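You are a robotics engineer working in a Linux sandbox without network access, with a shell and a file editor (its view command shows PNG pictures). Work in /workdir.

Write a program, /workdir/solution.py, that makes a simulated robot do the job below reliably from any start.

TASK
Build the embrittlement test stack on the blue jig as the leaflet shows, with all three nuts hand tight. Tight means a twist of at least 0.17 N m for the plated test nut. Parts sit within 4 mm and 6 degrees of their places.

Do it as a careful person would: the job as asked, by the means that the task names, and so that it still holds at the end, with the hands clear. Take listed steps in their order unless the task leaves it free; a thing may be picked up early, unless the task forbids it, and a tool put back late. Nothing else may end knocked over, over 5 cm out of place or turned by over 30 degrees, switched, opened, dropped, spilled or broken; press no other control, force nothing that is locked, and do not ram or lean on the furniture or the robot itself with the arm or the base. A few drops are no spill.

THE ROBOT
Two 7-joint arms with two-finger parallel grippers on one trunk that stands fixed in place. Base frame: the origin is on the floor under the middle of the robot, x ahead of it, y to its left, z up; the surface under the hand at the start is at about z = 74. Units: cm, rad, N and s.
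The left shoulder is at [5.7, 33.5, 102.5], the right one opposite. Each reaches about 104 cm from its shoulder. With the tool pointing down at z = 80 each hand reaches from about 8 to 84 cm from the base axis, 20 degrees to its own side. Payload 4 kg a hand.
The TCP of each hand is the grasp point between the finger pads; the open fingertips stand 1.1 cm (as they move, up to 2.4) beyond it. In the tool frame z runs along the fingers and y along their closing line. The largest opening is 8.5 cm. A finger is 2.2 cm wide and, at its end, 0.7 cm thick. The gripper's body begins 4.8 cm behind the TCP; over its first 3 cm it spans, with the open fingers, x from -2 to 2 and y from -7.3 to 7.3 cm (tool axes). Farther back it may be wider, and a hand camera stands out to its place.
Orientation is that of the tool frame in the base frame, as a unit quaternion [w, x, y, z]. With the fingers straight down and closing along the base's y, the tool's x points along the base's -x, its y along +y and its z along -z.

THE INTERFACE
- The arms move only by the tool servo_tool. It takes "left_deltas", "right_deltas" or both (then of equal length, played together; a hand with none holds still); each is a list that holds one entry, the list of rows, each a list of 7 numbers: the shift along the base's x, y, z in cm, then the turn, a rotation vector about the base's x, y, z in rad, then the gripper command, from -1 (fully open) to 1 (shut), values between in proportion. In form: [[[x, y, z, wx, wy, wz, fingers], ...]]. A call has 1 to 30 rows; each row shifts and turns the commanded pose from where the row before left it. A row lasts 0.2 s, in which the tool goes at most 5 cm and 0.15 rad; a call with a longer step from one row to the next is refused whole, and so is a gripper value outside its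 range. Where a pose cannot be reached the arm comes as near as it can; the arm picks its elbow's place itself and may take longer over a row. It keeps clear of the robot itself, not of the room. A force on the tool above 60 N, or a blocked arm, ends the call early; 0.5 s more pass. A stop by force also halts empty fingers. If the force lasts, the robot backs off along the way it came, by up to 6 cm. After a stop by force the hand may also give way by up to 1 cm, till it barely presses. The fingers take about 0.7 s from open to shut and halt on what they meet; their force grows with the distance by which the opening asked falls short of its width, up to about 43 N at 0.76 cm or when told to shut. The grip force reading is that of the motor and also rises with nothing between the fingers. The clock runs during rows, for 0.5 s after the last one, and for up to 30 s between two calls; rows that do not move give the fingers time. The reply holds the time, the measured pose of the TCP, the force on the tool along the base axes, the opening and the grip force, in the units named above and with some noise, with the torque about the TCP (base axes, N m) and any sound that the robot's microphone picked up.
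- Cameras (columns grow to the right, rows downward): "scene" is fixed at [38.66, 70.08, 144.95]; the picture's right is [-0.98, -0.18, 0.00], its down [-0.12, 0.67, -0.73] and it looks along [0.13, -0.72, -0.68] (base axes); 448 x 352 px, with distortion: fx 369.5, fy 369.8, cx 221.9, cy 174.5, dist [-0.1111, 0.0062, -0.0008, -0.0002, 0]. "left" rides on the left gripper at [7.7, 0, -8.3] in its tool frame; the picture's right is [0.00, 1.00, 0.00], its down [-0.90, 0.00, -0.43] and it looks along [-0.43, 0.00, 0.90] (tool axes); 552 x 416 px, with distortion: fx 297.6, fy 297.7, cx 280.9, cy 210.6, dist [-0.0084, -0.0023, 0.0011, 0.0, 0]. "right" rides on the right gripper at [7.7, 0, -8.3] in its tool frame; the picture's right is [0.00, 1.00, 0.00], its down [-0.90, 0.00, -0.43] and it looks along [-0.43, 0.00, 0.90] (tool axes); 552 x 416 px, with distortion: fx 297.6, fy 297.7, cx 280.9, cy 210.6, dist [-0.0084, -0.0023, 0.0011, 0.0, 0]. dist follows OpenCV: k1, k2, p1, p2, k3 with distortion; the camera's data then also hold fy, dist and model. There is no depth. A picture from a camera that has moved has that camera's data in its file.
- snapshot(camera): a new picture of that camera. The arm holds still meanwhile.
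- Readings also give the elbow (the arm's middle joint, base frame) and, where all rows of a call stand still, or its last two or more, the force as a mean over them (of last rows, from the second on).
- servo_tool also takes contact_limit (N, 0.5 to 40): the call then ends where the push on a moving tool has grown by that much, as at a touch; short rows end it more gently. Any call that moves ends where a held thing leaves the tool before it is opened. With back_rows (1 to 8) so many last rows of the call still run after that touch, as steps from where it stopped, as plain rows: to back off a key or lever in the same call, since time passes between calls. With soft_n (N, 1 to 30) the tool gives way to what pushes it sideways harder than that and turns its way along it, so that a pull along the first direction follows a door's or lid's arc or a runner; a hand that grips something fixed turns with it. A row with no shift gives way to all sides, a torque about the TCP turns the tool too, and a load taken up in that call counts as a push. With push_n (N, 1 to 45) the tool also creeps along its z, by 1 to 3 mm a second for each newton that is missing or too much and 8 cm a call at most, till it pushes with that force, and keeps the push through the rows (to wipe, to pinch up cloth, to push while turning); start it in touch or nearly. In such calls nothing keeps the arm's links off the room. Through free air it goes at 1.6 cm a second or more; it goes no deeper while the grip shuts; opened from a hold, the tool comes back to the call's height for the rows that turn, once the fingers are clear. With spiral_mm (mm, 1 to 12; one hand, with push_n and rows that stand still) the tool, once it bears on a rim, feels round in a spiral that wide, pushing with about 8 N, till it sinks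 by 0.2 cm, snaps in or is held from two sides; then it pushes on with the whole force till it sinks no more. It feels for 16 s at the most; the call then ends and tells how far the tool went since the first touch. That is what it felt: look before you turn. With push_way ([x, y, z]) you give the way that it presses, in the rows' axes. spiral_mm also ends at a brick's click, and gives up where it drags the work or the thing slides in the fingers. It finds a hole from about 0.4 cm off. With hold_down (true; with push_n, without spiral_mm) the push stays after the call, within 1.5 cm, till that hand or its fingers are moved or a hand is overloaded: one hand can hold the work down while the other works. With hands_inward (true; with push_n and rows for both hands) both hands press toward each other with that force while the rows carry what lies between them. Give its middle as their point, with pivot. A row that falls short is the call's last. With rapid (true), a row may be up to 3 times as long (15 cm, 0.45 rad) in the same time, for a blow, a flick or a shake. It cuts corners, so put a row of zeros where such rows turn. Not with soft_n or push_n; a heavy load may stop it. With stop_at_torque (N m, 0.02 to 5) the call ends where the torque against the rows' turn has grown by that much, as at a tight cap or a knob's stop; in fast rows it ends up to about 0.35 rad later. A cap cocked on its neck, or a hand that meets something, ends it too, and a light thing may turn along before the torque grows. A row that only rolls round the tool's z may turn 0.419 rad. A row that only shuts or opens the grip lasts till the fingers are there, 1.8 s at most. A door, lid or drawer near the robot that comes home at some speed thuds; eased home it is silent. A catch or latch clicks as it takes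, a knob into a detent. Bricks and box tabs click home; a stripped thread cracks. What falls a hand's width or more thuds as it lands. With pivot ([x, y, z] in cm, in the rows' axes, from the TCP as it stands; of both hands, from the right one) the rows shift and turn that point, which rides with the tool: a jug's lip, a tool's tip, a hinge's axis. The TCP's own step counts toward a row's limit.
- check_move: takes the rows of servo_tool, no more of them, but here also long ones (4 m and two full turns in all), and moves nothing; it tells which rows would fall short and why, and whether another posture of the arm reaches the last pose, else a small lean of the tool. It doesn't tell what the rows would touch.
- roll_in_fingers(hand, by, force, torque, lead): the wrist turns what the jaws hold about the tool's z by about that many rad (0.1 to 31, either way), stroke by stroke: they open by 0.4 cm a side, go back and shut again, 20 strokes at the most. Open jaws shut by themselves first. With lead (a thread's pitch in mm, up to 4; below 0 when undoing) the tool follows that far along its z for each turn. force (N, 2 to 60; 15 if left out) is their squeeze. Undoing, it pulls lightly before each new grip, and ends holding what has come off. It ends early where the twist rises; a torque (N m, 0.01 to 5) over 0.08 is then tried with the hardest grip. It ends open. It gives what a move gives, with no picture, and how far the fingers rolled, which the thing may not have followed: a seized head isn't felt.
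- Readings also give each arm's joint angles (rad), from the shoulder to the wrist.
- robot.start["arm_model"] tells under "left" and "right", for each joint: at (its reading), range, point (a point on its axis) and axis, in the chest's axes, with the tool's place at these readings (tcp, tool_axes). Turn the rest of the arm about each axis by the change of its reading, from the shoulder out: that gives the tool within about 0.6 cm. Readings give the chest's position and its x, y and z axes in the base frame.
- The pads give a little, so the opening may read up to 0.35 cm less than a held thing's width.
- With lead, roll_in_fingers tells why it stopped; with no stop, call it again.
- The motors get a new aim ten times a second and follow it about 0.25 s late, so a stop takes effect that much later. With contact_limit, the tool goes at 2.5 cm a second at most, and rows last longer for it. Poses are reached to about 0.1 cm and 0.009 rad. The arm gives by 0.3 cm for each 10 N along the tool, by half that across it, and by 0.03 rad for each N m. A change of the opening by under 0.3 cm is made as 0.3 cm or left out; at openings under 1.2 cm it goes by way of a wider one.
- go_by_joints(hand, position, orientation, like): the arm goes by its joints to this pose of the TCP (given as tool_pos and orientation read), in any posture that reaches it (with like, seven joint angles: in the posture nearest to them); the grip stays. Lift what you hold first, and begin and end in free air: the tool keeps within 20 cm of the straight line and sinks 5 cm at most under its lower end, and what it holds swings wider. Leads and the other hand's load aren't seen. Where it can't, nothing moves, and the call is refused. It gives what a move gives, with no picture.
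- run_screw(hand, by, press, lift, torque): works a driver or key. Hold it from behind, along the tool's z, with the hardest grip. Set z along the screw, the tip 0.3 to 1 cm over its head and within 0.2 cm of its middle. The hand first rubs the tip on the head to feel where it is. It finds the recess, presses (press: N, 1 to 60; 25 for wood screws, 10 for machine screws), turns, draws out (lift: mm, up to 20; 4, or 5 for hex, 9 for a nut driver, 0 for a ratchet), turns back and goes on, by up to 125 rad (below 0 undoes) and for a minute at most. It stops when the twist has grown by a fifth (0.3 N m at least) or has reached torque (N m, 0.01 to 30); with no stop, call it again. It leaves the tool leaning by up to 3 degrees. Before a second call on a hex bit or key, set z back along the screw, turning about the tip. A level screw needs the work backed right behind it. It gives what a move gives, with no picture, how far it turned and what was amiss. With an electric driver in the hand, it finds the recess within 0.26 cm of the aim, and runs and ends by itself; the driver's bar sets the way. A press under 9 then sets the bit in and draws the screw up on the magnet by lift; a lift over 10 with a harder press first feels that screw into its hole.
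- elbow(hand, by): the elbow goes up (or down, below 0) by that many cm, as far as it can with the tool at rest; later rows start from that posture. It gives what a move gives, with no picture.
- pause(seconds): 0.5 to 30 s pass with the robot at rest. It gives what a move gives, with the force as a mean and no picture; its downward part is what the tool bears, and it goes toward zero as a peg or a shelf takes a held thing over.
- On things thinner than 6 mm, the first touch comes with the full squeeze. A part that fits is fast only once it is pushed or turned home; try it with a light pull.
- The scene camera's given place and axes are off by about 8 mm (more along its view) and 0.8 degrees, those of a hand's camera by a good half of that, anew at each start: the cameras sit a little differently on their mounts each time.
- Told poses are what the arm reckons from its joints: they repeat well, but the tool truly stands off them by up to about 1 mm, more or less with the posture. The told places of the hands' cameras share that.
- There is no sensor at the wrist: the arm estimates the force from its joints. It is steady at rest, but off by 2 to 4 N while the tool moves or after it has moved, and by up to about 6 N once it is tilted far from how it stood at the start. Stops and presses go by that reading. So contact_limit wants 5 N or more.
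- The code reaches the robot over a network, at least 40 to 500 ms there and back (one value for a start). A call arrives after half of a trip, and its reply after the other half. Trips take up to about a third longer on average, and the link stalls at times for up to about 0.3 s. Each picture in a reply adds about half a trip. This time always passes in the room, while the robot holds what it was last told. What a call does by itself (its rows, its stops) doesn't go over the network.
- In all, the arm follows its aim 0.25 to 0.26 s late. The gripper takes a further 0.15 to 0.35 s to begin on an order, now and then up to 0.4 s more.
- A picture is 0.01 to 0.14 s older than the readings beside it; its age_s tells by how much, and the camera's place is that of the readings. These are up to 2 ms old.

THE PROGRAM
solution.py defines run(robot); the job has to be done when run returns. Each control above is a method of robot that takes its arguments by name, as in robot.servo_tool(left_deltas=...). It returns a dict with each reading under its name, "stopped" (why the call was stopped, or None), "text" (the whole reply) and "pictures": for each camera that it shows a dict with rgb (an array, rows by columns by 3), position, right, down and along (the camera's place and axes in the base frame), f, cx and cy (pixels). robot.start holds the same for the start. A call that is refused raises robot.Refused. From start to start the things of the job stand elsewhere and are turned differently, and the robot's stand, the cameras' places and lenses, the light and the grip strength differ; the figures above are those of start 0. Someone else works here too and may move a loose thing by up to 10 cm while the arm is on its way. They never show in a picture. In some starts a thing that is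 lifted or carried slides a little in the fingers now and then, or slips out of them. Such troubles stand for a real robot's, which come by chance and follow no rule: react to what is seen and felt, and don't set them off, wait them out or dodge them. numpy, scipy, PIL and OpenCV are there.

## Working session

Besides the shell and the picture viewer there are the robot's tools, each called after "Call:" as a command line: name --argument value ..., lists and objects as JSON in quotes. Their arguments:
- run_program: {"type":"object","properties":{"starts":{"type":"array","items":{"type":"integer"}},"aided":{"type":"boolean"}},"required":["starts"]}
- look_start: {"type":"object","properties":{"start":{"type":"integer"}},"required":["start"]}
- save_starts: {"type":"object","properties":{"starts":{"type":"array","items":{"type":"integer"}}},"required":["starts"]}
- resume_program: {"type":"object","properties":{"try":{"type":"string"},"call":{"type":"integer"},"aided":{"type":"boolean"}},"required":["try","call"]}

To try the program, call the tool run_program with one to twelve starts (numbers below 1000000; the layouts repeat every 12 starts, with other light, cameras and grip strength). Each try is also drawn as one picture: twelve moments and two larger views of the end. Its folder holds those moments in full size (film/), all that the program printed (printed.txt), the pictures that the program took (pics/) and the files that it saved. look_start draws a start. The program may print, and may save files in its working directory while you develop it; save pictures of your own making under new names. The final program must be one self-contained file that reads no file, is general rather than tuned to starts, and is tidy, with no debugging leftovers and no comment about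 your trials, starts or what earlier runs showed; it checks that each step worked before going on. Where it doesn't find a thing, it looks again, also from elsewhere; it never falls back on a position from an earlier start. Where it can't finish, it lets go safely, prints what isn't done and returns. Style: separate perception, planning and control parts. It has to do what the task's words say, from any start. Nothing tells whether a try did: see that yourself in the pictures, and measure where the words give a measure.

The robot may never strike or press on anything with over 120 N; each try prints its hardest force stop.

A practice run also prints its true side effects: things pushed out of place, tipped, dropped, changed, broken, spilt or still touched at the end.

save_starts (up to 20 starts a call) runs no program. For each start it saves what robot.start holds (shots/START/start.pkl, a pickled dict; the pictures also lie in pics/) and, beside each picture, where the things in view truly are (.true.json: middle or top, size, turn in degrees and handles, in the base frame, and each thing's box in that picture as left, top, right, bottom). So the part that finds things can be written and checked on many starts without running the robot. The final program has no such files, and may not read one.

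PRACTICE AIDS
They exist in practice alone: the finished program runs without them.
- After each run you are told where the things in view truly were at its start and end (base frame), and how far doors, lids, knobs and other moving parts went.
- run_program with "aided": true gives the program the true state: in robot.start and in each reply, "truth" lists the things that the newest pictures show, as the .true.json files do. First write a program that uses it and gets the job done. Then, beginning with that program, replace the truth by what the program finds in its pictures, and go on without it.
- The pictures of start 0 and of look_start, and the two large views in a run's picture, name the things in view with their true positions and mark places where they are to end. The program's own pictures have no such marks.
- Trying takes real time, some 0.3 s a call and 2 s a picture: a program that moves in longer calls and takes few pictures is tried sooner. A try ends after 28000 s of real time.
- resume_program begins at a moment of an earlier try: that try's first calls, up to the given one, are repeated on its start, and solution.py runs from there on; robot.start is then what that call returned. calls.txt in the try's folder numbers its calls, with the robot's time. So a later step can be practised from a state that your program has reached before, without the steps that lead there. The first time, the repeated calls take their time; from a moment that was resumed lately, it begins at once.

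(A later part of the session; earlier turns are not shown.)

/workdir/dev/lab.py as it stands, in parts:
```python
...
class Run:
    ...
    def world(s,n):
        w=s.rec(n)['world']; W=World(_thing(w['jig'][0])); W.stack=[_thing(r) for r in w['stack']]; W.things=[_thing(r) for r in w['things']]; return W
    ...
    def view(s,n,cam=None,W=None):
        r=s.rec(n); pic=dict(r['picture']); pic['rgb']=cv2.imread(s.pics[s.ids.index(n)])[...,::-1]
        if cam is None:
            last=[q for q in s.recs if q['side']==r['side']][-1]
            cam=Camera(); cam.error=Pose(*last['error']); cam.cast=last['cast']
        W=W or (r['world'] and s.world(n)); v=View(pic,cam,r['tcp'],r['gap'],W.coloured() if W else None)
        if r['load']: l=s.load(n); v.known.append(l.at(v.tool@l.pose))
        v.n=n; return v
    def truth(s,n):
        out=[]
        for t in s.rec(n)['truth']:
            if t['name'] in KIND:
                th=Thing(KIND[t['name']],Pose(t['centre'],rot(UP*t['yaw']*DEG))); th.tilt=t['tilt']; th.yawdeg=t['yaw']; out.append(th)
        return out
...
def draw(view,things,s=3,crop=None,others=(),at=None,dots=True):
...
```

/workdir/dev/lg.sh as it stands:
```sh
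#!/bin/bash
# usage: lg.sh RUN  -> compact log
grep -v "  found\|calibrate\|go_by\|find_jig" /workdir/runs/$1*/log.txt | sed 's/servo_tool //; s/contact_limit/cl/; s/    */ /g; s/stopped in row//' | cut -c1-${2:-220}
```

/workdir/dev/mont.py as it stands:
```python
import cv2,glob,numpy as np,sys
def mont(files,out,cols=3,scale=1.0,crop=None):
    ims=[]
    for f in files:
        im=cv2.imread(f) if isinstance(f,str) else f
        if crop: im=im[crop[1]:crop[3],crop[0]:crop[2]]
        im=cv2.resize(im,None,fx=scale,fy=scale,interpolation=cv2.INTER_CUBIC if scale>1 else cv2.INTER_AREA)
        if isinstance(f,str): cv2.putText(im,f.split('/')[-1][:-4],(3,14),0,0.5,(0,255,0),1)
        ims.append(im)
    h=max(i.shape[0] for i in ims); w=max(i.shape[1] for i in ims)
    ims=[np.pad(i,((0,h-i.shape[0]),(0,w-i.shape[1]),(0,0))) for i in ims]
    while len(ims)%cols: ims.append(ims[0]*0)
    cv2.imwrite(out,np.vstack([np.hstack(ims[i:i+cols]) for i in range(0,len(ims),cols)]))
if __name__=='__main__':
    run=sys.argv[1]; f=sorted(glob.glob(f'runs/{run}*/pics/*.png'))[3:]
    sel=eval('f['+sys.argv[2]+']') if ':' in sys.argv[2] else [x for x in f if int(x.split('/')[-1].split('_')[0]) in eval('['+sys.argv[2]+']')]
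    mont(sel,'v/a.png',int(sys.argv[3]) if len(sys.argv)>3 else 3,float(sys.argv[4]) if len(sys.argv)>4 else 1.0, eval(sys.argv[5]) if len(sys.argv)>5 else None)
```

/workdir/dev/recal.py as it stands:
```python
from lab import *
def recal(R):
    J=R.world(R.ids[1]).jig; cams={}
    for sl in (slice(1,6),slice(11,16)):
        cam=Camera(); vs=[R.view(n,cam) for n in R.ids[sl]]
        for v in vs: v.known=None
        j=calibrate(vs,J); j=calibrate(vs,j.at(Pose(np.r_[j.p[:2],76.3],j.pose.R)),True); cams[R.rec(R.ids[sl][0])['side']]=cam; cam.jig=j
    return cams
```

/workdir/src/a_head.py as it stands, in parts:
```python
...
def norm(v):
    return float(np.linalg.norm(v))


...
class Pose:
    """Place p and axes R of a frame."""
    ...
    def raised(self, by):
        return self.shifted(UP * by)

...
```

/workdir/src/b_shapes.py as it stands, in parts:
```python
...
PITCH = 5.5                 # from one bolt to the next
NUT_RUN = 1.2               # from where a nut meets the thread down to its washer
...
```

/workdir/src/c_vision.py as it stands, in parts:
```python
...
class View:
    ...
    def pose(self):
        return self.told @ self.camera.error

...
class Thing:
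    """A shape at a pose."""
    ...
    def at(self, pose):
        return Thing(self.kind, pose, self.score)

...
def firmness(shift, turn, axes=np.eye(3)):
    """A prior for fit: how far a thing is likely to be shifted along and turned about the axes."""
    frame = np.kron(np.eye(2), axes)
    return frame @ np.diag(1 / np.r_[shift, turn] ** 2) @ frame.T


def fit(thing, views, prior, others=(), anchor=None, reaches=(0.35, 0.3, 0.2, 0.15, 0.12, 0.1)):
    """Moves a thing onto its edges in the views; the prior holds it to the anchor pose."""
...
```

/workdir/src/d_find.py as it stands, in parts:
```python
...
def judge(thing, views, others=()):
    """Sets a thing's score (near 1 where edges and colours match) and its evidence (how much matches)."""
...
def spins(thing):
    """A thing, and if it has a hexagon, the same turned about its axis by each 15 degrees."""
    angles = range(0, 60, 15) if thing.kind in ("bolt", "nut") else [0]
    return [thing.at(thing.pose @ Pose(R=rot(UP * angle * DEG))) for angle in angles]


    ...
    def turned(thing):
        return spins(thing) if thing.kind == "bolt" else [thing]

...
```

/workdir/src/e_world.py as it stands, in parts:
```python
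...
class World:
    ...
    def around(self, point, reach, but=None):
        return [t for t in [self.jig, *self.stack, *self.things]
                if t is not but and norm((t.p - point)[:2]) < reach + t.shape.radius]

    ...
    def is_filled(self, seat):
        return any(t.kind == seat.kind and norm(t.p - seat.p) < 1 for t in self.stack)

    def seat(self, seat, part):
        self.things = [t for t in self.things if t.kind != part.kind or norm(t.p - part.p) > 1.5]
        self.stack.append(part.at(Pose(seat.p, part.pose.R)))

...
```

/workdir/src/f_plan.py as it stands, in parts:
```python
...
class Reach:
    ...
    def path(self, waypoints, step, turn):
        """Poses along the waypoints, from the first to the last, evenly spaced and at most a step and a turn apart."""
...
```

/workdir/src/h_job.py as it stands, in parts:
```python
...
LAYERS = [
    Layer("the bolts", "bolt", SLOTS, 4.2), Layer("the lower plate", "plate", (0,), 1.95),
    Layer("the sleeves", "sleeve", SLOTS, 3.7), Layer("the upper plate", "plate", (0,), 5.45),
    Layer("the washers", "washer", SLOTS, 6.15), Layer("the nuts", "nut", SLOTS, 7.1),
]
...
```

```bash
cd /workdir && dev/lg.sh 013_start14 260 | grep -B14 -A14 "does not sit"; dev/lg.sh 013_start14 300 | tail -48
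```

```text
[170  328  577] insert True off [ 0.03 -0.06 -0.1 ] err[0.03 0.1  0.01] tilt 0 yaw 133.0
[174  333  591] in_seat [174] ('d', array([-0.02, -0.01, -0.01]), 's0.62') err[0.03 0.1  0.01] tilt 0 yaw 134.0
[179  346  601] examine [71.75 -9.37 76.25] ('sleeve',) [177, 179] ['sleeve[71.73 -9.27 76.25] t0 y-0 s1.06 e11.0 err[-0.07  0.03  0.05] tilt 0 yaw -105.0']
[180  346  602] grasp right sleeve[71.73 -9.27 76.25] t0 y-0 s1.06 e11.0 tcp [71.45 -9.19 77.93] lean 10 spin 38 open 4.7 w 2.9 slack 7.7 seat
[184  355  608] {'cl': 8.0} [71.53, -9.21, 77.91] gap 4.72 F [0.4, -0.4, 0.2]  
[186  358  615] picked gap 2.77 load [0.01 0. 1.75] err[-0.03  0.06 -0.01] tilt 0 yaw -105.0
[189  362  622] in_hand 189 d [-0.04  0.05  0.  ] rot [ 0.01 -0.16 -0.02] s1.03 err[ 0. 0.04 -0.05] tilt 0 yaw -90.0
[189  362  622] present seat [54.5 5.5  80.01] lean 10
[189  362  623] shift [-0.06  0.06  0.  ] err[-0.09  0.06  0.01] tilt 0 yaw -90.0
[191  368  634] {'cl': 8.0} [54.14, 5.56, 81.78] gap 2.77 F [1.3, -1.6, 2.0]  20 (right hand): TOUCH 
[191  368  634] insert True off [-0.04  0.11  0.05] err[-0. -0. 0.01] tilt 0 yaw -90.0
[195  374  645] in_seat [195] None err[-0. -0. 0.01] tilt 0 yaw -90.0
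[197  378  648] in_seat [195, 197] None err[-0. -0. 0.01] tilt 0 yaw -90.0
[199  381  652] in_seat [195, 197, 199] None err[-0. -0. 0.01] tilt 0 yaw -90.0
[199  381  652] MISHAP add_part the sleeve does not sit as it should
[199  381  652] recover
[203  387  658] in_seat [201, 203] ('d', array([-0.  ,  0.08,  0.01]), 's0.71') err[-0. -0. 0.01] tilt 0 yaw -90.0
[207  393  667] examine [64.42 -9.9  76.28] ('plate',) [205, 207] ['plate[64.48 -9.97 76.27] t0 y89 s1.09 e28.3 err[-0.02  0.03 -0.03] tilt 0 yaw -90.0']
[208  393  667] grasp right plate[64.48 -9.97 76.27] t0 y89 s1.09 e28.3 tcp [64.48 -9.97 78.09] lean 0 spin 113 open 5.8 w 4.0 slack 10.1 seat
[212  400  674] {'cl': 8.0} [64.48, -9.97, 78.04] gap 5.84 F [1.8, -1.2, 0.9]  
[214  404  682] picked gap 3.99 load [-0.03  0. 1.79] err[ 0.01 -0. -0.05] tilt 0 yaw -90.0
[217  407  688] in_hand 217 d [ 0.03  0.05 -0.03] rot [ 0.01 -0.06  0.46] s0.89 err[ 0.01 -0.02 -0.05] tilt 1 yaw -90.0
[217  407  688] present seat [54.47 -0. 81.76] lean 1
[217  407  688] shift [0.03 0.07 0.  ] err[-0.01  0.07  0.01] tilt 0 yaw -90.0
[219  412  702] {'cl': 8.0} [54.44, 0.05, 83.53] gap 3.99 F [0.4, -1.8, 3.2]  
[219  412  702] insert True off [0.02 0.05 0.01] err[-0.03 -0.1  -0.04] tilt 0 yaw -90.0
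[223  417  712] in_seat [223] ('d', array([ 0.07, -0.06,  0.04]), 's0.92') err[-0.03 -0.1  -0.04] tilt 0 yaw -90.0
[227  423  720] examine [ 53.01 -28.48  75.82] ('washer',) [225, 227] ['washer[ 52.98 -28.47  75.99] t0 y170 s1.14 e10.6 err[-0.02  0.03 -0.01] tilt 0 yaw -90.0']
[228  423  722] grasp right washer[ 52.98 -28.47  75.99] t0 y170 s1.14 e10.6 tcp [ 52.98 -28.46  78.  ] lean 0 spin 46 open 5.0 w 3.2 slack 25.8 seat
[343  833 1693] in_hand 343 d [-0.27  0.08  0.33] rot [ 0.02 -3.2  -0.13] s1.06 err[0.53 0.13 0.09] tilt 2 yaw 62.0
[343  833 1693] present table [39.47  0.08 74.76] lean 50
[345  836 1697] {'cl': 7.0} [37.37, -0.03, 76.46] gap 2.77 F [2.3, -1.2, 2.8]  
[347  839 1699] set_down True
[351  846 1707] find_fallen nut [349, 351] ['nut[38.82 -0.01 74.76] t0 y2 s1.08 e9.0', 'nut[ 67.35 -25.32  75.76] t0 y21 s0.71 e3.7', 'nut[ 53.08 -28.46  75.76] t0 y14 s0.65 e2.7']
[351  846 1707] examine [39.47  0.08 74.76] ('nut',) [349, 351] ['nut[38.82 -0.01 74.76] t0 y2 s1.08 e9.0 err[ 0.02 -0.01  0.06] tilt 0 yaw 63.0']
[352  846 1709] grasp right nut[38.82 -0.01 74.76] t0 y2 s1.08 e9.0 tcp [38.82 -0.01 76.7 ] lean 0 spin 74 open 4.2 w 2.4 slack 26.3 seat
[356  855 1715] {'cl': 8.0} [38.86, 0.09, 76.69] gap 4.16 F [2.1, -1.1, 2.3]  
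[358  859 1720] picked gap 2.41 load [-0.02 -0. 1.96] err[0. 0.04 0.1 ] tilt 0 yaw 62.0
[360  861 1723] {} [46.57, 2.76, 85.73] gap 0.0 F [0.6, -0.5, 1.1]  6 (right hand): the held thing left the tool 
[360  861 1723] MISHAP present the nut slipped out of the right hand
[360  861 1723] recover
[365  867 1732] in_seat [363, 365] None err[-0. 5.5 0.01] tilt 0 yaw 136.0
[365  867 1733] in_seat [363, 365] None err[-0.07 -5.5 0.01] tilt 0 yaw 136.0
[369  874 1740] find_fallen nut [367, 369] ['nut[42.96  1.64 74.74] t0 y9 s1.05 e9.0', 'nut[ 67.35 -25.32  75.76] t0 y21 s0.71 e3.7', 'nut[ 53.08 -28.46  75.76] t0 y14 s0.65 e2.7']
[369  874 1740] examine [46.59  2.75 75.51] ('nut', 25) [367, 369] ['nut[42.96  1.64 74.74] t0 y9 s1.05 e9.0 err[-0.04  0.04  0.04] tilt 0 yaw 69.0', 'nut[ 67.35 -25.32  75.76] t0 y21 s0.71 e3.7 err[-0.15  0.08  0.06] tilt 0 yaw 80.0', 'nut[ 53.08 -28.46  75.76] t0 y14 s0.65 e2.7 err[-14.42  -3.06 0
[373  886 1753] find_fallen nut [371, 373] ['nut[43.01  1.71 74.74] t0 y70 s0.98 e7.6', 'nut[ 67.35 -25.32  75.76] t0 y21 s0.71 e3.7', 'nut[ 53.08 -28.46  75.76] t0 y14 s0.65 e2.7', 'nut[ 53. -15.4 75.76] t0 y30 s0.63 e2.6']
[373  886 1753] examine [46.59  2.75 75.51] ('nut', 31) [371, 373] ['nut[43.01  1.71 74.74] t0 y70 s0.98 e7.6 err[0.01 0.11 0.04] tilt 0 yaw 69.0', 'nut[ 67.35 -25.32  75.76] t0 y21 s0.71 e3.7 err[-0.15  0.08  0.06] tilt 0 yaw 80.0', 'nut[ 53.08 -28.46  75.76] t0 y14 s0.65 e2.7 err[-14.42  -3.06 0.0
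[378  902 1772] find_fallen nut [376, 378] ['nut[42.99  1.65 74.74] t0 y70 s0.92 e6.0', 'nut[ 67.35 -25.32  75.76] t0 y21 s0.71 e3.7', 'nut[ 53.08 -28.46  75.76] t0 y14 s0.65 e2.7', 'nut[ 53. -15.4 75.76] t0 y30 s0.63 e2.6']
[378  902 1772] examine [46.59  2.75 75.51] ('nut', 38) [376, 378] ['nut[42.99  1.65 74.74] t0 y70 s0.92 e6.0 err[-0.01  0.05  0.04] tilt 0 yaw 69.0', 'nut[ 67.35 -25.32  75.76] t0 y21 s0.71 e3.7 err[-0.15  0.08  0.06] tilt 0 yaw 80.0', 'nut[ 53.08 -28.46  75.76] t0 y14 s0.65 e2.7 err[-14.42  -3.06 
[382  911 1782] find_fallen nut [380, 382] ['nut[43.03  1.6  74.74] t0 y69 s1.13 e9.8', 'nut[ 67.35 -25.32  75.76] t0 y21 s0.71 e3.7', 'nut[ 53.08 -28.46  75.76] t0 y14 s0.65 e2.7', 'nut[ 53. -15.4 75.76] t0 y30 s0.63 e2.6']
[382  911 1782] examine [42.99  1.65 74.74] ('nut',) [380, 382] ['nut[43.03  1.6  74.74] t0 y69 s1.13 e9.8 err[ 0.03 -0. 0.04] tilt 0 yaw 69.0']
[385  923 1790] grasp left nut[43.03  1.6  74.74] t0 y69 s1.13 e9.8 tcp [43.03  1.6  76.69] lean 0 spin 80 open 4.2 w 2.4 slack 24.3 seat
[389  930 1796] {'cl': 8.0} [42.97, 1.66, 76.67] gap 4.19 F [0.9, -0.7, -1.1]  
[391  934 1800] picked gap 2.41 load [0.04 0. 2.03] err[ 0.01  0.01 -0.01] tilt 0 yaw 69.0
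[394  937 1807] in_hand 394 d [-0.24  0.03  0.22] rot [-0.06 -2.61  0.29] s0.71 err[ 0.22  0.06 -0.21] tilt 1 yaw 30.0
[394  937 1807] present seat [54.43 -5.5  83.41] lean 0
[394  937 1807] shift [0.1  0.06 0.  ] err[0.06 0.05 0.01] tilt 0 yaw -90.0
[396  940 1814] {'cl': 8.0} [54.62, -5.5, 86.66] gap 2.41 F [1.8, 0.3, 4.6]  
[396  940 1814] insert True off [0.3  0.03 1.  ] err[-0.07 -0. -1.19] tilt 0 yaw 30.0
[397 1000 1970] roll_in_fingers (13.265, '') [54.74, -5.54, 86.51] gap 3.6 F [1.4, -1.0, -0.4]  
[398 1074 2122] roll_in_fingers (15.708, '') [54.67, -5.4, 86.24] gap 3.73 F [1.7, 0.3, -1.9]  
[399 1128 2264] roll_in_fingers (8.762, '') [54.61, -5.52, 86.06] gap 3.6 F [0.1, 0.6, -0.7] the twist at the wrist rose to the torque asked for 
[402 1131 2268] in_seat [402] ('d', array([0.01, 0.02, 0.11]), 's0.95') err[-0.07 -0. 0.01] tilt 0 yaw 12.0
[407 1144 2280] examine [ 67.35 -25.32  75.76] ('nut',) [405, 407] ['nut[ 67.51 -25.34  75.76] t0 y79 s1.08 e9.0 err[0.01 0.06 0.06] tilt 0 yaw 80.0']
[408 1144 2280] grasp right nut[ 67.51 -25.34  75.76] t0 y79 s1.08 e9.0 tcp [ 67.51 -25.34  77.7 ] lean 0 spin 79 open 4.2 w 2.4 slack 11.1 seat
[412 1152 2288] {'cl': 8.0} [67.51, -25.4, 77.73] gap 4.22 F [0.1, -0.7, 1.9]  
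[414 1155 2299] picked gap 2.41 load [-0.01  0. 1.96] err[-0.02 -0. 0.04] tilt 0 yaw 79.0
[417 1160 2309] in_hand 417 d [ 0. 0.08 -0.  ] rot [ 0.05 -2.15  0.02] s0.62 err[ 0.06  0.14 -0.01] tilt 0 yaw 149.0
[417 1160 2309] present seat [54.5 5.5  83.41] lean 0
[417 1160 2309] shift [0.02 0.1  0.  ] err[-0.01  0.09  0.01] tilt 0 yaw -90.0
[419 1164 2316] {'cl': 8.0} [54.6, 5.55, 86.6] gap 2.41 F [-1.0, 0.0, 1.9]  5 (right hand): TOUCH 
[419 1164 2316] insert True off [0.05 0.13 1.23] err[-0. -0. -1.19] tilt 0 yaw 150.0
[420 1230 2499] roll_in_fingers (17.977, '') [54.74, 5.41, 86.13] gap 3.6 F [0.9, -2.4, 0.2]  
[421 1290 2636] roll_in_fingers (12.741, '') [54.6, 5.52, 85.9] gap 3.6 F [0.6, -1.8, 0.4]  
[422 1342 2782] roll_in_fingers (6.964, '') [54.58, 5.53, 85.71] gap 3.6 F [0.9, -0.3, 0.0] the twist at the wrist rose to the torque asked for 
[425 1345 2787] in_seat [425] ('d', array([-0.01,  0.01, -0.02]), 's0.94') err[-0. -0. 0.01] tilt 0 yaw 131.0
[427 1353 2791] end
```

```bash
cd /workdir && for s in 15 17 19 22; do dev/lg.sh 013_start$s 300 | grep "roll_in\|spiral" | cut -c1-260; done; for s in 17 19; do dev/lg.sh 013_start$s 220 | grep -B3 -A5 "not to be seen"; done
```

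```text
[500 1048 1606] roll_in_fingers (17.977, '') [54.51, 5.49, 86.17] gap 3.6 F [-3.0, 1.5, 1.2]  
[501 1108 1765] roll_in_fingers (12.741, '') [54.47, 5.52, 85.9] gap 3.6 F [-0.5, 1.9, 0.2]  
[502 1159 1893] roll_in_fingers (6.964, '') [54.48, 5.47, 85.67] gap 3.63 F [-0.2, 2.4, -0.1] the twist at the wrist rose to the torque asked for 
[522 1249 2082] roll_in_fingers (17.977, '') [54.52, -0.01, 86.16] gap 3.6 F [-0.9, 2.0, 3.2]  
[523 1308 2240] roll_in_fingers (12.915, '') [54.45, -0.01, 85.86] gap 3.6 F [1.0, 3.5, 0.6]  
[524 1359 2369] roll_in_fingers (6.964, '') [54.49, -0.03, 85.73] gap 3.6 F [1.4, 1.5, 0.6] the twist at the wrist rose to the torque asked for 
[553 1479 2576] roll_in_fingers (13.265, '') [54.53, -5.47, 86.33] gap 3.6 F [1.1, -1.8, 0.5]  
[554 1552 2786] roll_in_fingers (15.708, '') [54.43, -5.46, 85.92] gap 3.6 F [1.4, -0.9, 1.2]  
[555 1605 2928] roll_in_fingers (8.762, '') [54.45, -5.51, 85.61] gap 3.6 F [0.7, -1.5, 1.1] the twist at the wrist rose to the torque asked for 
[171  362  684] {'push_n': 10.0, 'spiral_mm': 5.0, 'push_way': [0.0, 0.0, -1.0]} [59.81, -0.41, 84.28] gap 1.6 F [-9.4, 2.3, 6.6]  {'the right tool went since the first touch': [0.33, 0.06, -0.06]}
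[366  749 1391] roll_in_fingers (17.977, '') [59.75, 4.84, 86.38] gap 3.6 F [-0.4, 0.1, 0.1]  
[367  809 1551] roll_in_fingers (12.566, '') [59.62, 4.89, 86.05] gap 3.6 F [0.4, 0.1, -0.2]  
[368  862 1692] roll_in_fingers (7.138, '') [59.55, 4.96, 85.88] gap 3.6 F [0.7, 0.9, 1.2] the twist at the wrist rose to the torque asked for 
[410  996 1935] roll_in_fingers (13.265, '') [59.59, 10.38, 86.17] gap 3.6 F [-2.8, -1.5, -0.4]  
[411 1068 2093] roll_in_fingers (15.708, '') [59.45, 10.43, 85.62] gap 3.6 F [-1.6, -0.1, -0.7]  
[412 1122 2226] roll_in_fingers (8.936, '') [59.47, 10.44, 85.47] gap 3.6 F [-1.4, 0.3, 0.4] the twist at the wrist rose to the torque asked for 
[433 1222 2477] roll_in_fingers (17.977, '') [59.51, -0.52, 86.1] gap 3.6 F [-0.5, -0.6, -0.1]  
[434 1281 2603] roll_in_fingers (12.566, '') [59.51, -0.52, 85.75] gap 3.6 F [0.1, 0.0, 1.7]  
[435 1332 2745] roll_in_fingers (7.4, '') [59.49, -0.56, 85.55] gap 3.6 F [0.7, 0.8, -0.1] the twist at the wrist rose to the torque asked for 
[339  683 1179] roll_in_fingers (13.265, '') [59.46, 9.92, 86.09] gap 3.6 F [0.5, -1.2, -0.9]  
[340  757 1372] roll_in_fingers (15.708, '') [59.47, 9.96, 85.61] gap 3.6 F [1.2, -0.3, -0.6]  
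[341  810 1508] roll_in_fingers (8.744, '') [59.48, 9.99, 85.3] gap 3.6 F [1.1, -0.3, -0.2] the twist at the wrist rose to the torque asked for 
[362  910 1729] roll_in_fingers (17.977, '') [59.52, 4.5, 86.22] gap 3.6 F [1.7, 1.8, 0.7]  
[363  970 1888] roll_in_fingers (12.741, '') [59.51, 4.49, 85.9] gap 3.6 F [1.5, 0.5, 0.4]  
[364 1022 2017] roll_in_fingers (6.964, '') [59.47, 4.46, 85.7] gap 3.64 F [1.5, 0.6, -0.1] the twist at the wrist rose to the torque asked for 
[404 1154 2239] roll_in_fingers (13.614, '') [59.52, 15.5, 86.16] gap 3.6 F [0.6, -0.2, -0.8]  
[405 1226 2426] roll_in_fingers (15.708, '') [59.49, 15.51, 85.74] gap 3.6 F [1.1, 1.1, -0.2]  
[406 1279 2547] roll_in_fingers (8.308, '') [59.53, 15.49, 85.56] gap 3.64 F [0.6, 0.4, -1.1] the twist at the wrist rose to the torque asked for 
[170  337  524] {'push_n': 10.0, 'spiral_mm': 5.0, 'push_way': [0.0, 0.0, -1.0]} [59.42, -10.44, 84.36] gap 1.57 F [0.5, 0.3, 2.7]  3 (right hand): it sank and bears again, or is held from two sides {'the right tool went since the first touch': [-0.06, -0.29, 
[393  756 1231] roll_in_fingers (13.09, '') [59.57, -5.1, 86.25] gap 3.65 F [1.4, 1.3, -0.3]  
[394  830 1425] roll_in_fingers (15.708, '') [59.64, -5.06, 86.08] gap 3.65 F [1.1, 0.7, -0.8]  
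[395  883 1561] roll_in_fingers (8.587, '') [59.6, -5.04, 85.87] gap 3.65 F [0.3, 0.3, -0.2] the twist at the wrist rose to the torque asked for 
[416  982 1790] roll_in_fingers (17.977, '') [59.49, -10.38, 86.13] gap 3.6 F [-0.1, 1.1, 2.5]  
[417 1042 1941] roll_in_fingers (12.915, '') [59.47, -10.45, 85.77] gap 3.6 F [-0.3, 2.0, 2.6]  
[418 1092 2061] roll_in_fingers (6.964, '') [59.43, -10.47, 85.65] gap 3.65 F [-0.1, 1.2, 3.5] the twist at the wrist rose to the torque asked for 
[438 1184 2270] roll_in_fingers (17.977, '') [59.44, 0.57, 85.98] gap 3.65 F [0.1, 0.9, 3.5]  
[439 1244 2429] roll_in_fingers (12.566, '') [59.48, 0.52, 85.63] gap 3.65 F [-1.2, 1.2, 3.2]  
[440 1295 2543] roll_in_fingers (7.4, '') [59.46, 0.54, 85.51] gap 3.65 F [-0.3, 2.8, 2.1] the twist at the wrist rose to the torque asked for 
[195  400  746] in_seat [195] ('d', array([ 0.04,  0.08, -0.13]), 's0.95') err[ 0. -0.17 -0.07] tilt 0 yaw -90.0
[200  412  759] examine [61.22 19.09 76.24] ('sleeve',) [198, 200] ['sleeve[61.22 19.02 76.23] t0 y0 s1.15 e12.7 err[ 0.02 -0.08  0.03] tilt 0 yaw -117.0']
[201  412  760] grasp left sleeve[61.22 19.02 76.23] t0 y0 s1.15 e12.7 tcp [61.22 19.02 77.94] lean 0 spin 165 open 4.1 w 2.9 slack 15.8 seat
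[203  414  762] MISHAP pick the sleeve is not to be seen where it was
[203  414  762] recover
[208  422  771] find_fallen sleeve [206, 208] ['sleeve[64.31 18.7  76.24] t4 y-1 s1.17 e13.1', 'sleeve[76.5  12.26 76.25] t0 y0 s1.13 e4.8', 'sleeve[60.54 36.03 76.23] t0 y0 s1.10 e11.0']
[208  422  771] examine [61.22 19.02 76.23] ('sleeve',) [206, 208] []
[212  429  782] examine [64.31 18.7  76.24] ('sleeve',) [210, 212] ['sleeve[64.28 18.68 76.22] t4 y-0 s1.20 e13.6 err[ 0.08 -0.02  0.02] tilt 0 yaw -117.0']
[213  429  783] grasp left sleeve[64.28 18.68 76.22] t4 y-0 s1.20 e13.6 tcp [64.26 18.57 77.92] lean 4 spin 31 open 4.7 w 2.9 slack 12.6 seat
[303  550  939] find_fallen nut [301, 303] ['nut[44.45  0.98 74.72] t0 y150 s1.10 e9.3', 'nut[ 74.78 -18.24  75.73] t0 y90 s0.97 e7.6', 'nut[ 70.49 -24.49  75.23] t91 y142 s0.76 e3.4', 'nut[ 57.95 -12.21  75.72] t0 y55 s
[303  550  939] examine [44.46  0.97 74.73] ('nut',) [301, 303] ['nut[44.45  0.98 74.72] t0 y150 s1.10 e9.3 err[-0.05 -0.02  0.02] tilt 0 yaw 89.0']
[306  558  947] grasp left nut[44.45  0.98 74.72] t0 y150 s1.10 e9.3 tcp [44.45  0.98 76.66] lean 0 spin 40 open 4.2 w 2.4 slack 23.2 seat
[308  562  952] MISHAP pick the nut is not to be seen where it was
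[308  562  952] recover
[313  569  960] find_fallen nut [311, 313] ['nut[ 74.78 -18.24  75.73] t0 y90 s0.97 e7.6', 'nut[43.6 9.09 74.72] t0 y32 s0.94 e7.3', 'nut[ 70.49 -24.49  75.23] t91 y142 s0.76 e3.4', 'nut[57.96 -5.69 75.73] t0 y63 s0.70 e
[313  569  960] examine [44.45  0.98 74.72] ('nut', 25) [311, 313] ['nut[ 74.78 -18.24  75.73] t0 y90 s0.97 e7.6 err[-0.02 -0.04  0.03] tilt 0 yaw -90.0', 'nut[43.6 9.09 74.72] t0 y32 s0.94 e7.3 err[-0. -0.01  0.02] tilt
[317  578  973] find_fallen nut [315, 317] ['nut[43.59  9.15 74.71] t0 y32 s1.11 e9.6', 'nut[ 74.78 -18.24  75.73] t0 y90 s0.97 e7.6', 'nut[ 70.49 -24.49  75.23] t91 y142 s0.76 e3.4', 'nut[ 57.95 -12.21  75.72] t0 y55 s0
[317  578  973] examine [44.45  0.98 74.72] ('nut', 31) [315, 317] ['nut[ 74.78 -18.24  75.73] t0 y90 s0.97 e7.6 err[-0.02 -0.04  0.03] tilt 0 yaw -90.0', 'nut[43.59  9.15 74.71] t0 y32 s1.11 e9.6 err[-0.01  0.05  0.01] 
```

```bash
cd /workdir && cat > dev/t27.py <<'E'
from lab import *
import re
from recal import recal
ims=[]
def raw(seat,views,others):
    heights = np.arange(0, NUT_RUN + 0.3, 0.3) if seat.kind == "nut" else [0]
    guesses = [turned.at(turned.pose.raised(height)) for turned in spins(seat) for height in heights]
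    prior = firmness([0.05, 0.05, 0.3], [0.01, 0.01, 0.2])
    return max((judge(fit(guess, views, prior, others), views, others) for guess in guesses), key=merit)
st={}
for name in sorted(os.path.basename(p) for p in glob.glob('/workdir/runs/01[13]_*')):
    if name=='013_start12': continue
    R=Run(name)
    ns=sorted({int(x) for l in open(R.dir+'/log.txt') if ' in_seat ' in l for x in re.search(r'in_seat \[([\d, ]+)\]',l).group(1).split(',')})
    for n in ns:
        if n not in R.ids: continue
        W=R.world(n); v=R.view(n); T=R.truth(n)
        for L in LAYERS:
            seats=[Thing(L.kind,W.jig.pose@Pose([s*PITCH,0,L.height])) for s in L.slots]
            free=[s for s in seats if not W.is_filled(s)]
            if free: break
        for s in free:
            there=any(t.kind==s.kind and norm(t.p-s.p)<1 for t in T)
            p=raw(s,[v],W.around(s.p,10)); st.setdefault((s.kind,there),[]).append((round(float(p.score),2),round(float(p.p[2]-s.p[2]),2)))
            if there and p.score<0.8: ims.append(draw(v,[p],4,45,W.around(s.p,10)))
for k in sorted(st): print(k,sorted(x[0] for x in st[k]), 'dz',sorted(x[1] for x in st[k])[::len(st[k])-1] if k[1] else '')
mont(ims[:15],'/workdir/v/a.png',5)
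E
cd dev && python3 t27.py
```

```text
('bolt', False) [-0.1, -0.06, -0.06, -0.05, -0.05, -0.04, -0.01, -0.01, -0.01, 0.03, 0.08, 0.09, 0.1, 0.12, 0.13, 0.14, 0.14, 0.15, 0.15, 0.16, 0.16, 0.17, 0.17, 0.17, 0.19, 0.19, 0.61] dz 
('bolt', True) [1.17, 1.18, 1.2, 1.2, 1.22, 1.24, 1.25, 1.25, 1.26, 1.27, 1.27, 1.28, 1.29, 1.32, 1.32] dz [-0.02, 0.15]
('nut', False) [0.0, 0.16, 0.18, 0.22, 0.23, 0.23, 0.26, 0.29, 0.31, 0.31, 0.31, 0.33, 0.36, 0.39, 0.4, 0.43, 0.45, 0.46, 0.56] dz 
('nut', True) [0.89, 0.9, 0.9, 0.92, 0.93, 0.94, 0.94, 0.95, 0.95, 0.96, 0.98, 0.98, 1.01, 1.02, 1.04] dz [-0.03, 0.13]
('plate', True) [0.89, 0.92, 0.95, 0.98, 1.02, 1.04, 1.07, 1.09, 1.1, 1.12] dz [-0.13, 0.12]
('sleeve', False) [-0.19, -0.19, -0.19, -0.18, -0.18, -0.18, -0.17, -0.17, -0.16, -0.14, -0.14, -0.14, -0.13, -0.11, -0.1, -0.09, -0.08, -0.07] dz 
('sleeve', True) [0.29, 0.55, 0.57, 0.58, 0.62, 0.64, 0.64, 0.65, 0.68, 0.68, 0.73, 0.75, 0.76, 0.77, 0.78, 0.78, 0.79, 0.8, 0.8, 0.81, 0.92] dz [-0.18, 0.16]
('washer', False) [0.15, 0.21, 0.22, 0.25, 0.25, 0.26, 0.26, 0.27, 0.27, 0.28, 0.29, 0.29, 0.29, 0.3, 0.33] dz 
('washer', True) [0.76, 0.87, 0.87, 0.89, 0.89, 0.89, 0.89, 0.89, 0.9, 0.91, 0.91, 0.94, 0.94, 0.94, 0.96] dz [0.0, 0.34]
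```

View /workdir/v/a.png

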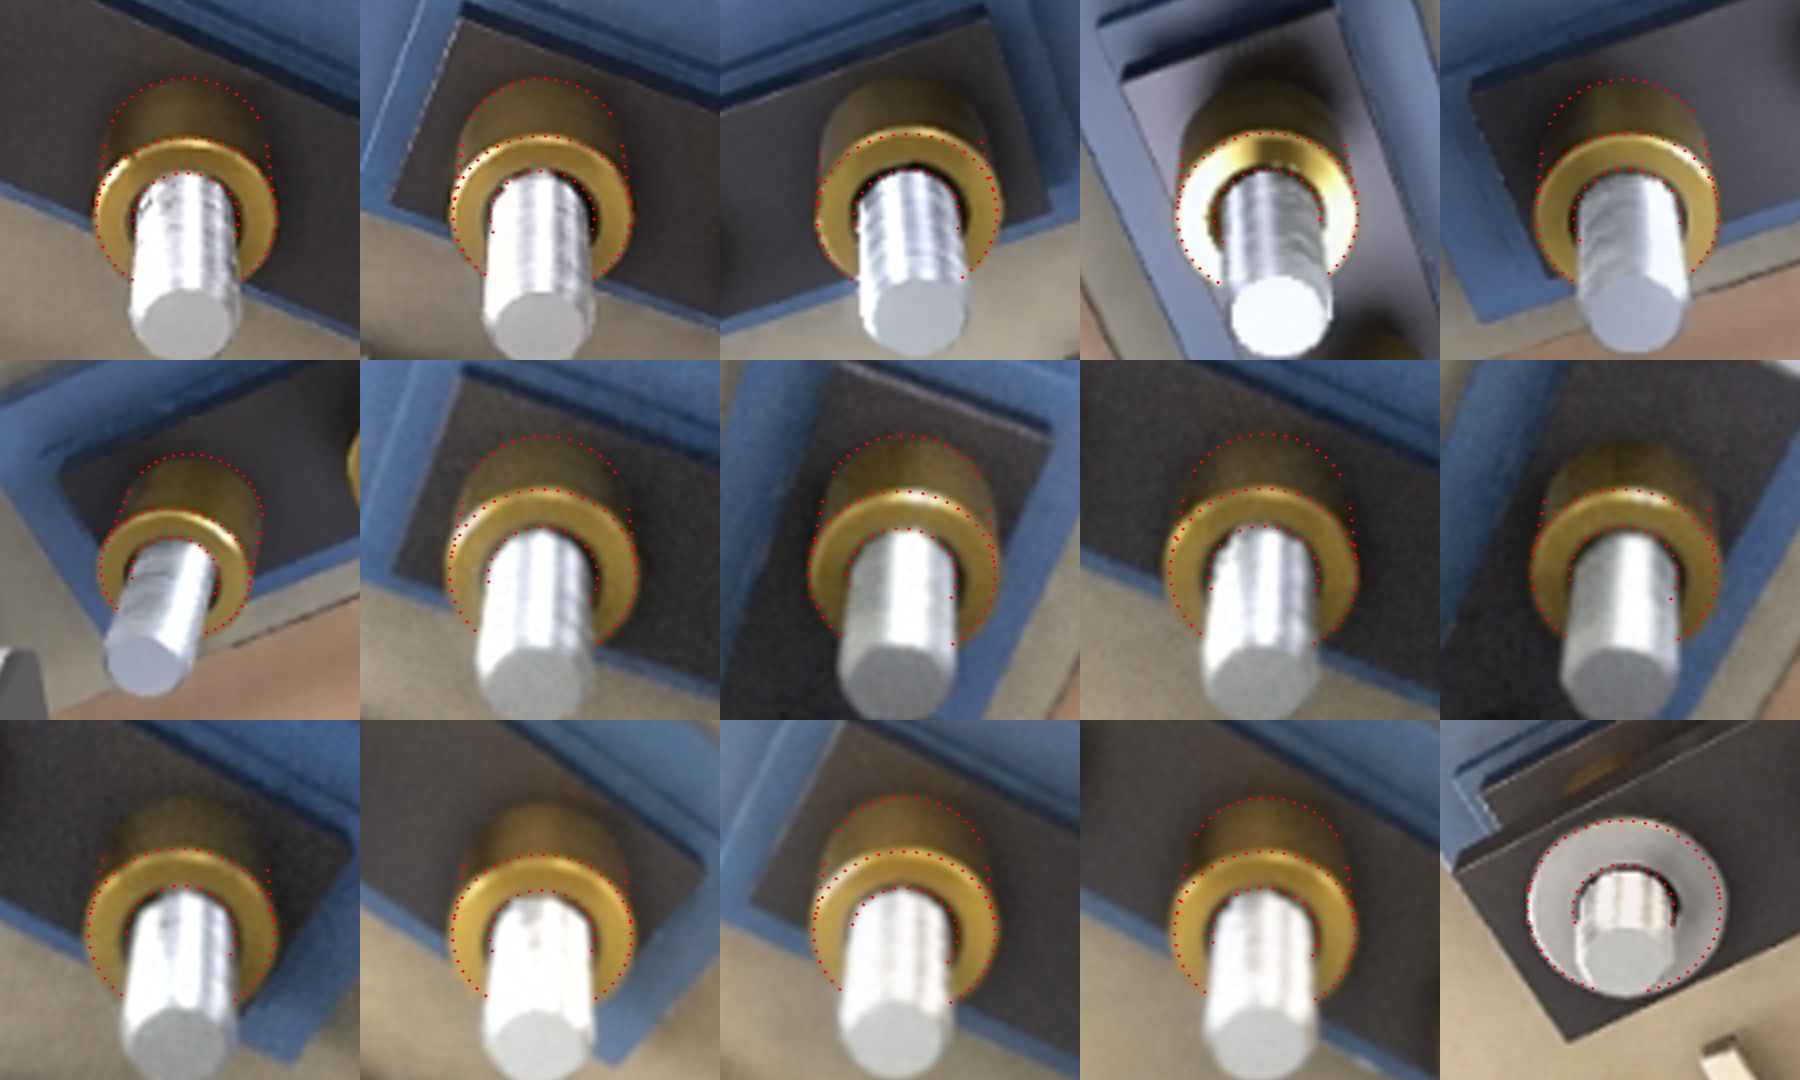

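```bash
cd /workdir && tail -30 dev/e6.py; ls runs/009*; cat runs/009*/printed.txt | cut -c1-330 | head -30; cat runs/008*/printed.txt | cut -c1-330 | tail -22
```

```text
    y=yaw+(y-yaw+180)%360-180
    return (y,-p,r)
def view(A,target,dist,spin,lean=0):
    az=np.degrees(np.arctan2(target[1]-33.5*A.sg,target[0]-5.7))
    for l in range(lean,40,4):
        ypr=tilted(az+A.sg*spin,l,az); R=down(*ypr)
        p=np.array(target)-R@unit([-.43,0,.9031])*dist-R@CAM_P
        if wrist_ok(A,p,R): break
    A.move(p,ypr,tail=1); A.snap()
    DATA.append((A.side,{k:v for k,v in A.r.items() if k not in('text','pictures')},A.last))
    if np.linalg.norm(A.p-p)>.3: print('short',A.p-p,A.q)
DATA=[]
def run(robot):
    L=Arm(robot,'left'); R=Arm(robot,'right'); L.quiet=R.quiet=True
    truth=robot.start['truth']
    J=np.array(near(truth,'jig',[60,0,76])['centre'])+[0,0,1.3]
    things={tuple(t['centre']):t for t in truth}
    R.move([38,-42,105],(-30,0))
    for A in (L,R):
        for dist,spin,lean,off in ((22,20,0,0),(23,80,-8,0),(22,140,0,0),(23,200,10,0),(24,70,25,0)):
            view(A,J,dist,spin,lean)
        for dx,dy in ((10,10),(8,32),(-12,30)):
            view(A,J+[dx,A.sg*dy,-3],36,20)
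            for t in A.last['truth']: things[tuple(t['centre'])]=t
        for c,t in things.items():
            if ('test' in t['name'] and 'leaflet' not in t['name'] or 'sleeve' in t['name']) and (c[1]>=0)==(A is L):
                d=26 if 'bolt' in t['name'] or c[1]>J[1]+32 else 23
                view(A,c,d+1,15); view(A,c,d,95)
        A.move([38,42*A.sg,105],(30*A.sg,0))
    pickle.dump((robot.start,DATA,list(things.values())),open('data.pkl','wb'))
calls.txt
film
film.png
pics
printed.txt
solution.py
t=218.4 r n=2 {} p=[ 67.25 -42.06  76.71] ypr=[-51.85   0.05  -0.1 ] gap=2.41 F=[ 0.2 -0.7  1.2] T=[0.18, -0.09, -0.08] gf=43.4 stop=None []
     truth test nut [67.3, -42.1, 74.7] 38.0 0
t=223.8 r n=3 {} p=[59.49  0.5  87.84] ypr=[-89.84  -0.    -0.16] gap=2.41 F=[-0.2 -0.5  1.6] T=[0.22, -0.11, -0.08] gf=43.9 stop=None []
     truth test nut [59.5, 0.4, 85.9] 0.0 0
t=225.8 r n=8 {'contact_limit': 6} p=[59.55  0.56 86.59] ypr=[-89.84  -0.    -0.16] gap=2.41 F=[-0.8 -1.1  2.6] T=[0.25, -0.33, -0.07] gf=44.2 stop=stopped in row 7 (right hand): the force on the tool changed by as muc []
     truth test nut [59.5, 0.5, 84.6] 0.0 0
t=234.8 r roll p=[59.51  0.37 86.48] ypr=[-261.97   -0.08    0.09] gap=3.6 F=[ 0.7 -0.5  2.9] T=[0.23, 0.14, 0.04] gf=0.0 stop=None [('fingers rolled', 3.002), ('strokes', 2)]
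29.469579458236694
     truth test nut [59.5, 0.5, 84.5] -172.0 0
     truth jig [59.5, -5.0, 76.3] -90.0 0
     truth test bolt [59.5, 0.5, 80.5] 149.0 0
t=282.0 r roll p=[59.51  0.52 86.15] ypr=[64.68  0.21  0.55] gap=3.6 F=[1.3 0.  2.3] T=[0.07, 0.14, -0.11] gf=0.0 stop=None [('fingers rolled', 10.001), ('strokes', 4)]
105.07049822807312
     truth test nut [59.5, 0.5, 84.2] -25.0 0
     truth jig [59.5, -5.0, 76.3] -90.0 0
     truth test bolt [59.5, 0.5, 80.5] 147.0 0
t=342.0 r roll p=[59.55  0.48 85.8 ] ypr=[34.91  0.36  0.01] gap=3.6 F=[-0.2 -0.4  1.2] T=[0.21, -0.16, -0.21] gf=0.1 stop=None [('fingers rolled', 13.09), ('strokes', 5)]
138.749098777771
     truth test nut [59.5, 0.5, 83.8] -55.0 0
     truth jig [59.5, -5.0, 76.3] -90.0 0
     truth test bolt [59.5, 0.5, 80.5] 146.0 0
t=409.3 r roll p=[59.49  0.49 85.53] ypr=[-227.8    -0.68   -0.17] gap=3.6 F=[ 0.2 -1.7  1.1] T=[0.3, 0.07, -0.02] gf=0.0 stop=the twist at the wrist rose to the torque asked for [('fingers rolled', 11.449), ('strokes', 6)]
143.2271900177002
     truth test nut [59.5, 0.5, 83.4] -19.0 0
     truth jig [59.5, -5.0, 76.3] -90.0 0
     truth test bolt [59.5, 0.5, 80.5] 146.0 0
t=420.1 r n=2 {} p=[ 67.88 -33.11  77.66] ypr=[-27.07  -0.     0.  ] gap=2.41 F=[-0.6 -0.8  2.6] T=[0.18, -0.28, -0.06] gf=43.9 stop=None []
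     truth test nut [67.9, -33.1, 75.7] 123.0 0
t=426.5 r n=3 {} p=[59.63 -5.03 87.75] ypr=[-90.16  -0.16  -0.  ] gap=2.41 F=[ 1.5 -0.5  1.5] T=[0.09, 0.13, -0.11] gf=43.4 stop=None []
     truth test nut [59.6, -5.1, 85.9] 60.0 0
     truth plate [59.6, -5.0, 81.8] -90.0 0
t=169.1 r n=2 {} p=[ 57.99 -20.53  77.96] ypr=[-89.84   0.16   0.32] gap=3.13 F=[ 0.2 -0.2  1.4] T=[0.08, -0.05, 0.04] gf=43.6 stop=None []
     truth washer [58.0, -20.5, 76.0] -90.0 0
t=173.3 r n=2 {} p=[59.57  0.47 86.93] ypr=[-89.84   0.16   0.32] gap=3.13 F=[2.  0.5 1.6] T=[0.0, 0.27, -0.01] gf=44.1 stop=None []
     truth washer [59.6, 0.5, 84.9] -90.0 0
t=176.1 r n=11 {'contact_limit': 6} p=[59.54  0.55 84.66] ypr=[-89.84   0.16   0.32] gap=3.13 F=[ 0.1 -0.6  3.3] T=[0.43, -0.11, -0.11] gf=44.0 stop=stopped in row 11 (right hand): the force on the tool changed by as mu []
     truth washer [59.5, 0.5, 82.7] -90.0 0
     truth washer [59.5, 0.6, 82.5] -91.0 0
t=185.4 r n=2 {} p=[ 58.07 -27.05  77.92] ypr=[-89.84   0.24   0.08] gap=3.13 F=[ 0.6 -0.2  1.4] T=[0.06, -0.08, 0.01] gf=43.8 stop=None []
     truth washer [58.1, -27.0, 76.0] -90.0 0
t=191.1 r n=2 {} p=[59.7  -5.06 86.86] ypr=[-89.84   0.24   0.08] gap=3.13 F=[-0.2 -0.7  2. ] T=[0.21, -0.01, -0.23] gf=43.1 stop=None []
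     truth washer [59.7, -5.0, 84.9] -90.0 0
t=193.8 r n=11 {'contact_limit': 6} p=[59.65 -5.03 84.67] ypr=[-89.84   0.24   0.08] gap=3.13 F=[0.  0.1 3.4] T=[0.14, 0.13, -0.1] gf=43.9 stop=stopped in row 11 (right hand): the force on the tool changed by as mu []
     truth washer [59.6, -5.0, 82.7] -90.0 0
     truth washer [59.6, -5.0, 82.5] -90.0 0
t=203.3 r n=2 {} p=[ 58.04 -33.46  77.88] ypr=[-89.84   0.16   0.16] gap=3.13 F=[1.3 0.7 1.9] T=[0.0, 0.2, -0.05] gf=44.3 stop=None []
     truth washer [58.0, -33.5, 76.0] -90.0 0
t=207.6 r n=2 {} p=[ 59.57 -10.33  86.88] ypr=[-89.84   0.08   0.24] gap=3.13 F=[-0.2 -0.8  1.7] T=[0.24, -0.16, -0.04] gf=43.7 stop=None []
     truth washer [59.6, -10.4, 85.0] -90.0 0
t=210.3 r n=11 {'contact_limit': 6} p=[ 59.59 -10.37  84.67] ypr=[-89.84   0.08   0.08] gap=3.13 F=[-0.8 -2.   2.4] T=[0.22, -0.07, 0.12] gf=43.8 stop=stopped in row 11 (right hand): the force on the tool changed by as mu []
     truth washer [59.6, -10.4, 82.8] -90.0 0
     truth washer [59.6, -10.4, 82.5] -90.0 0
```

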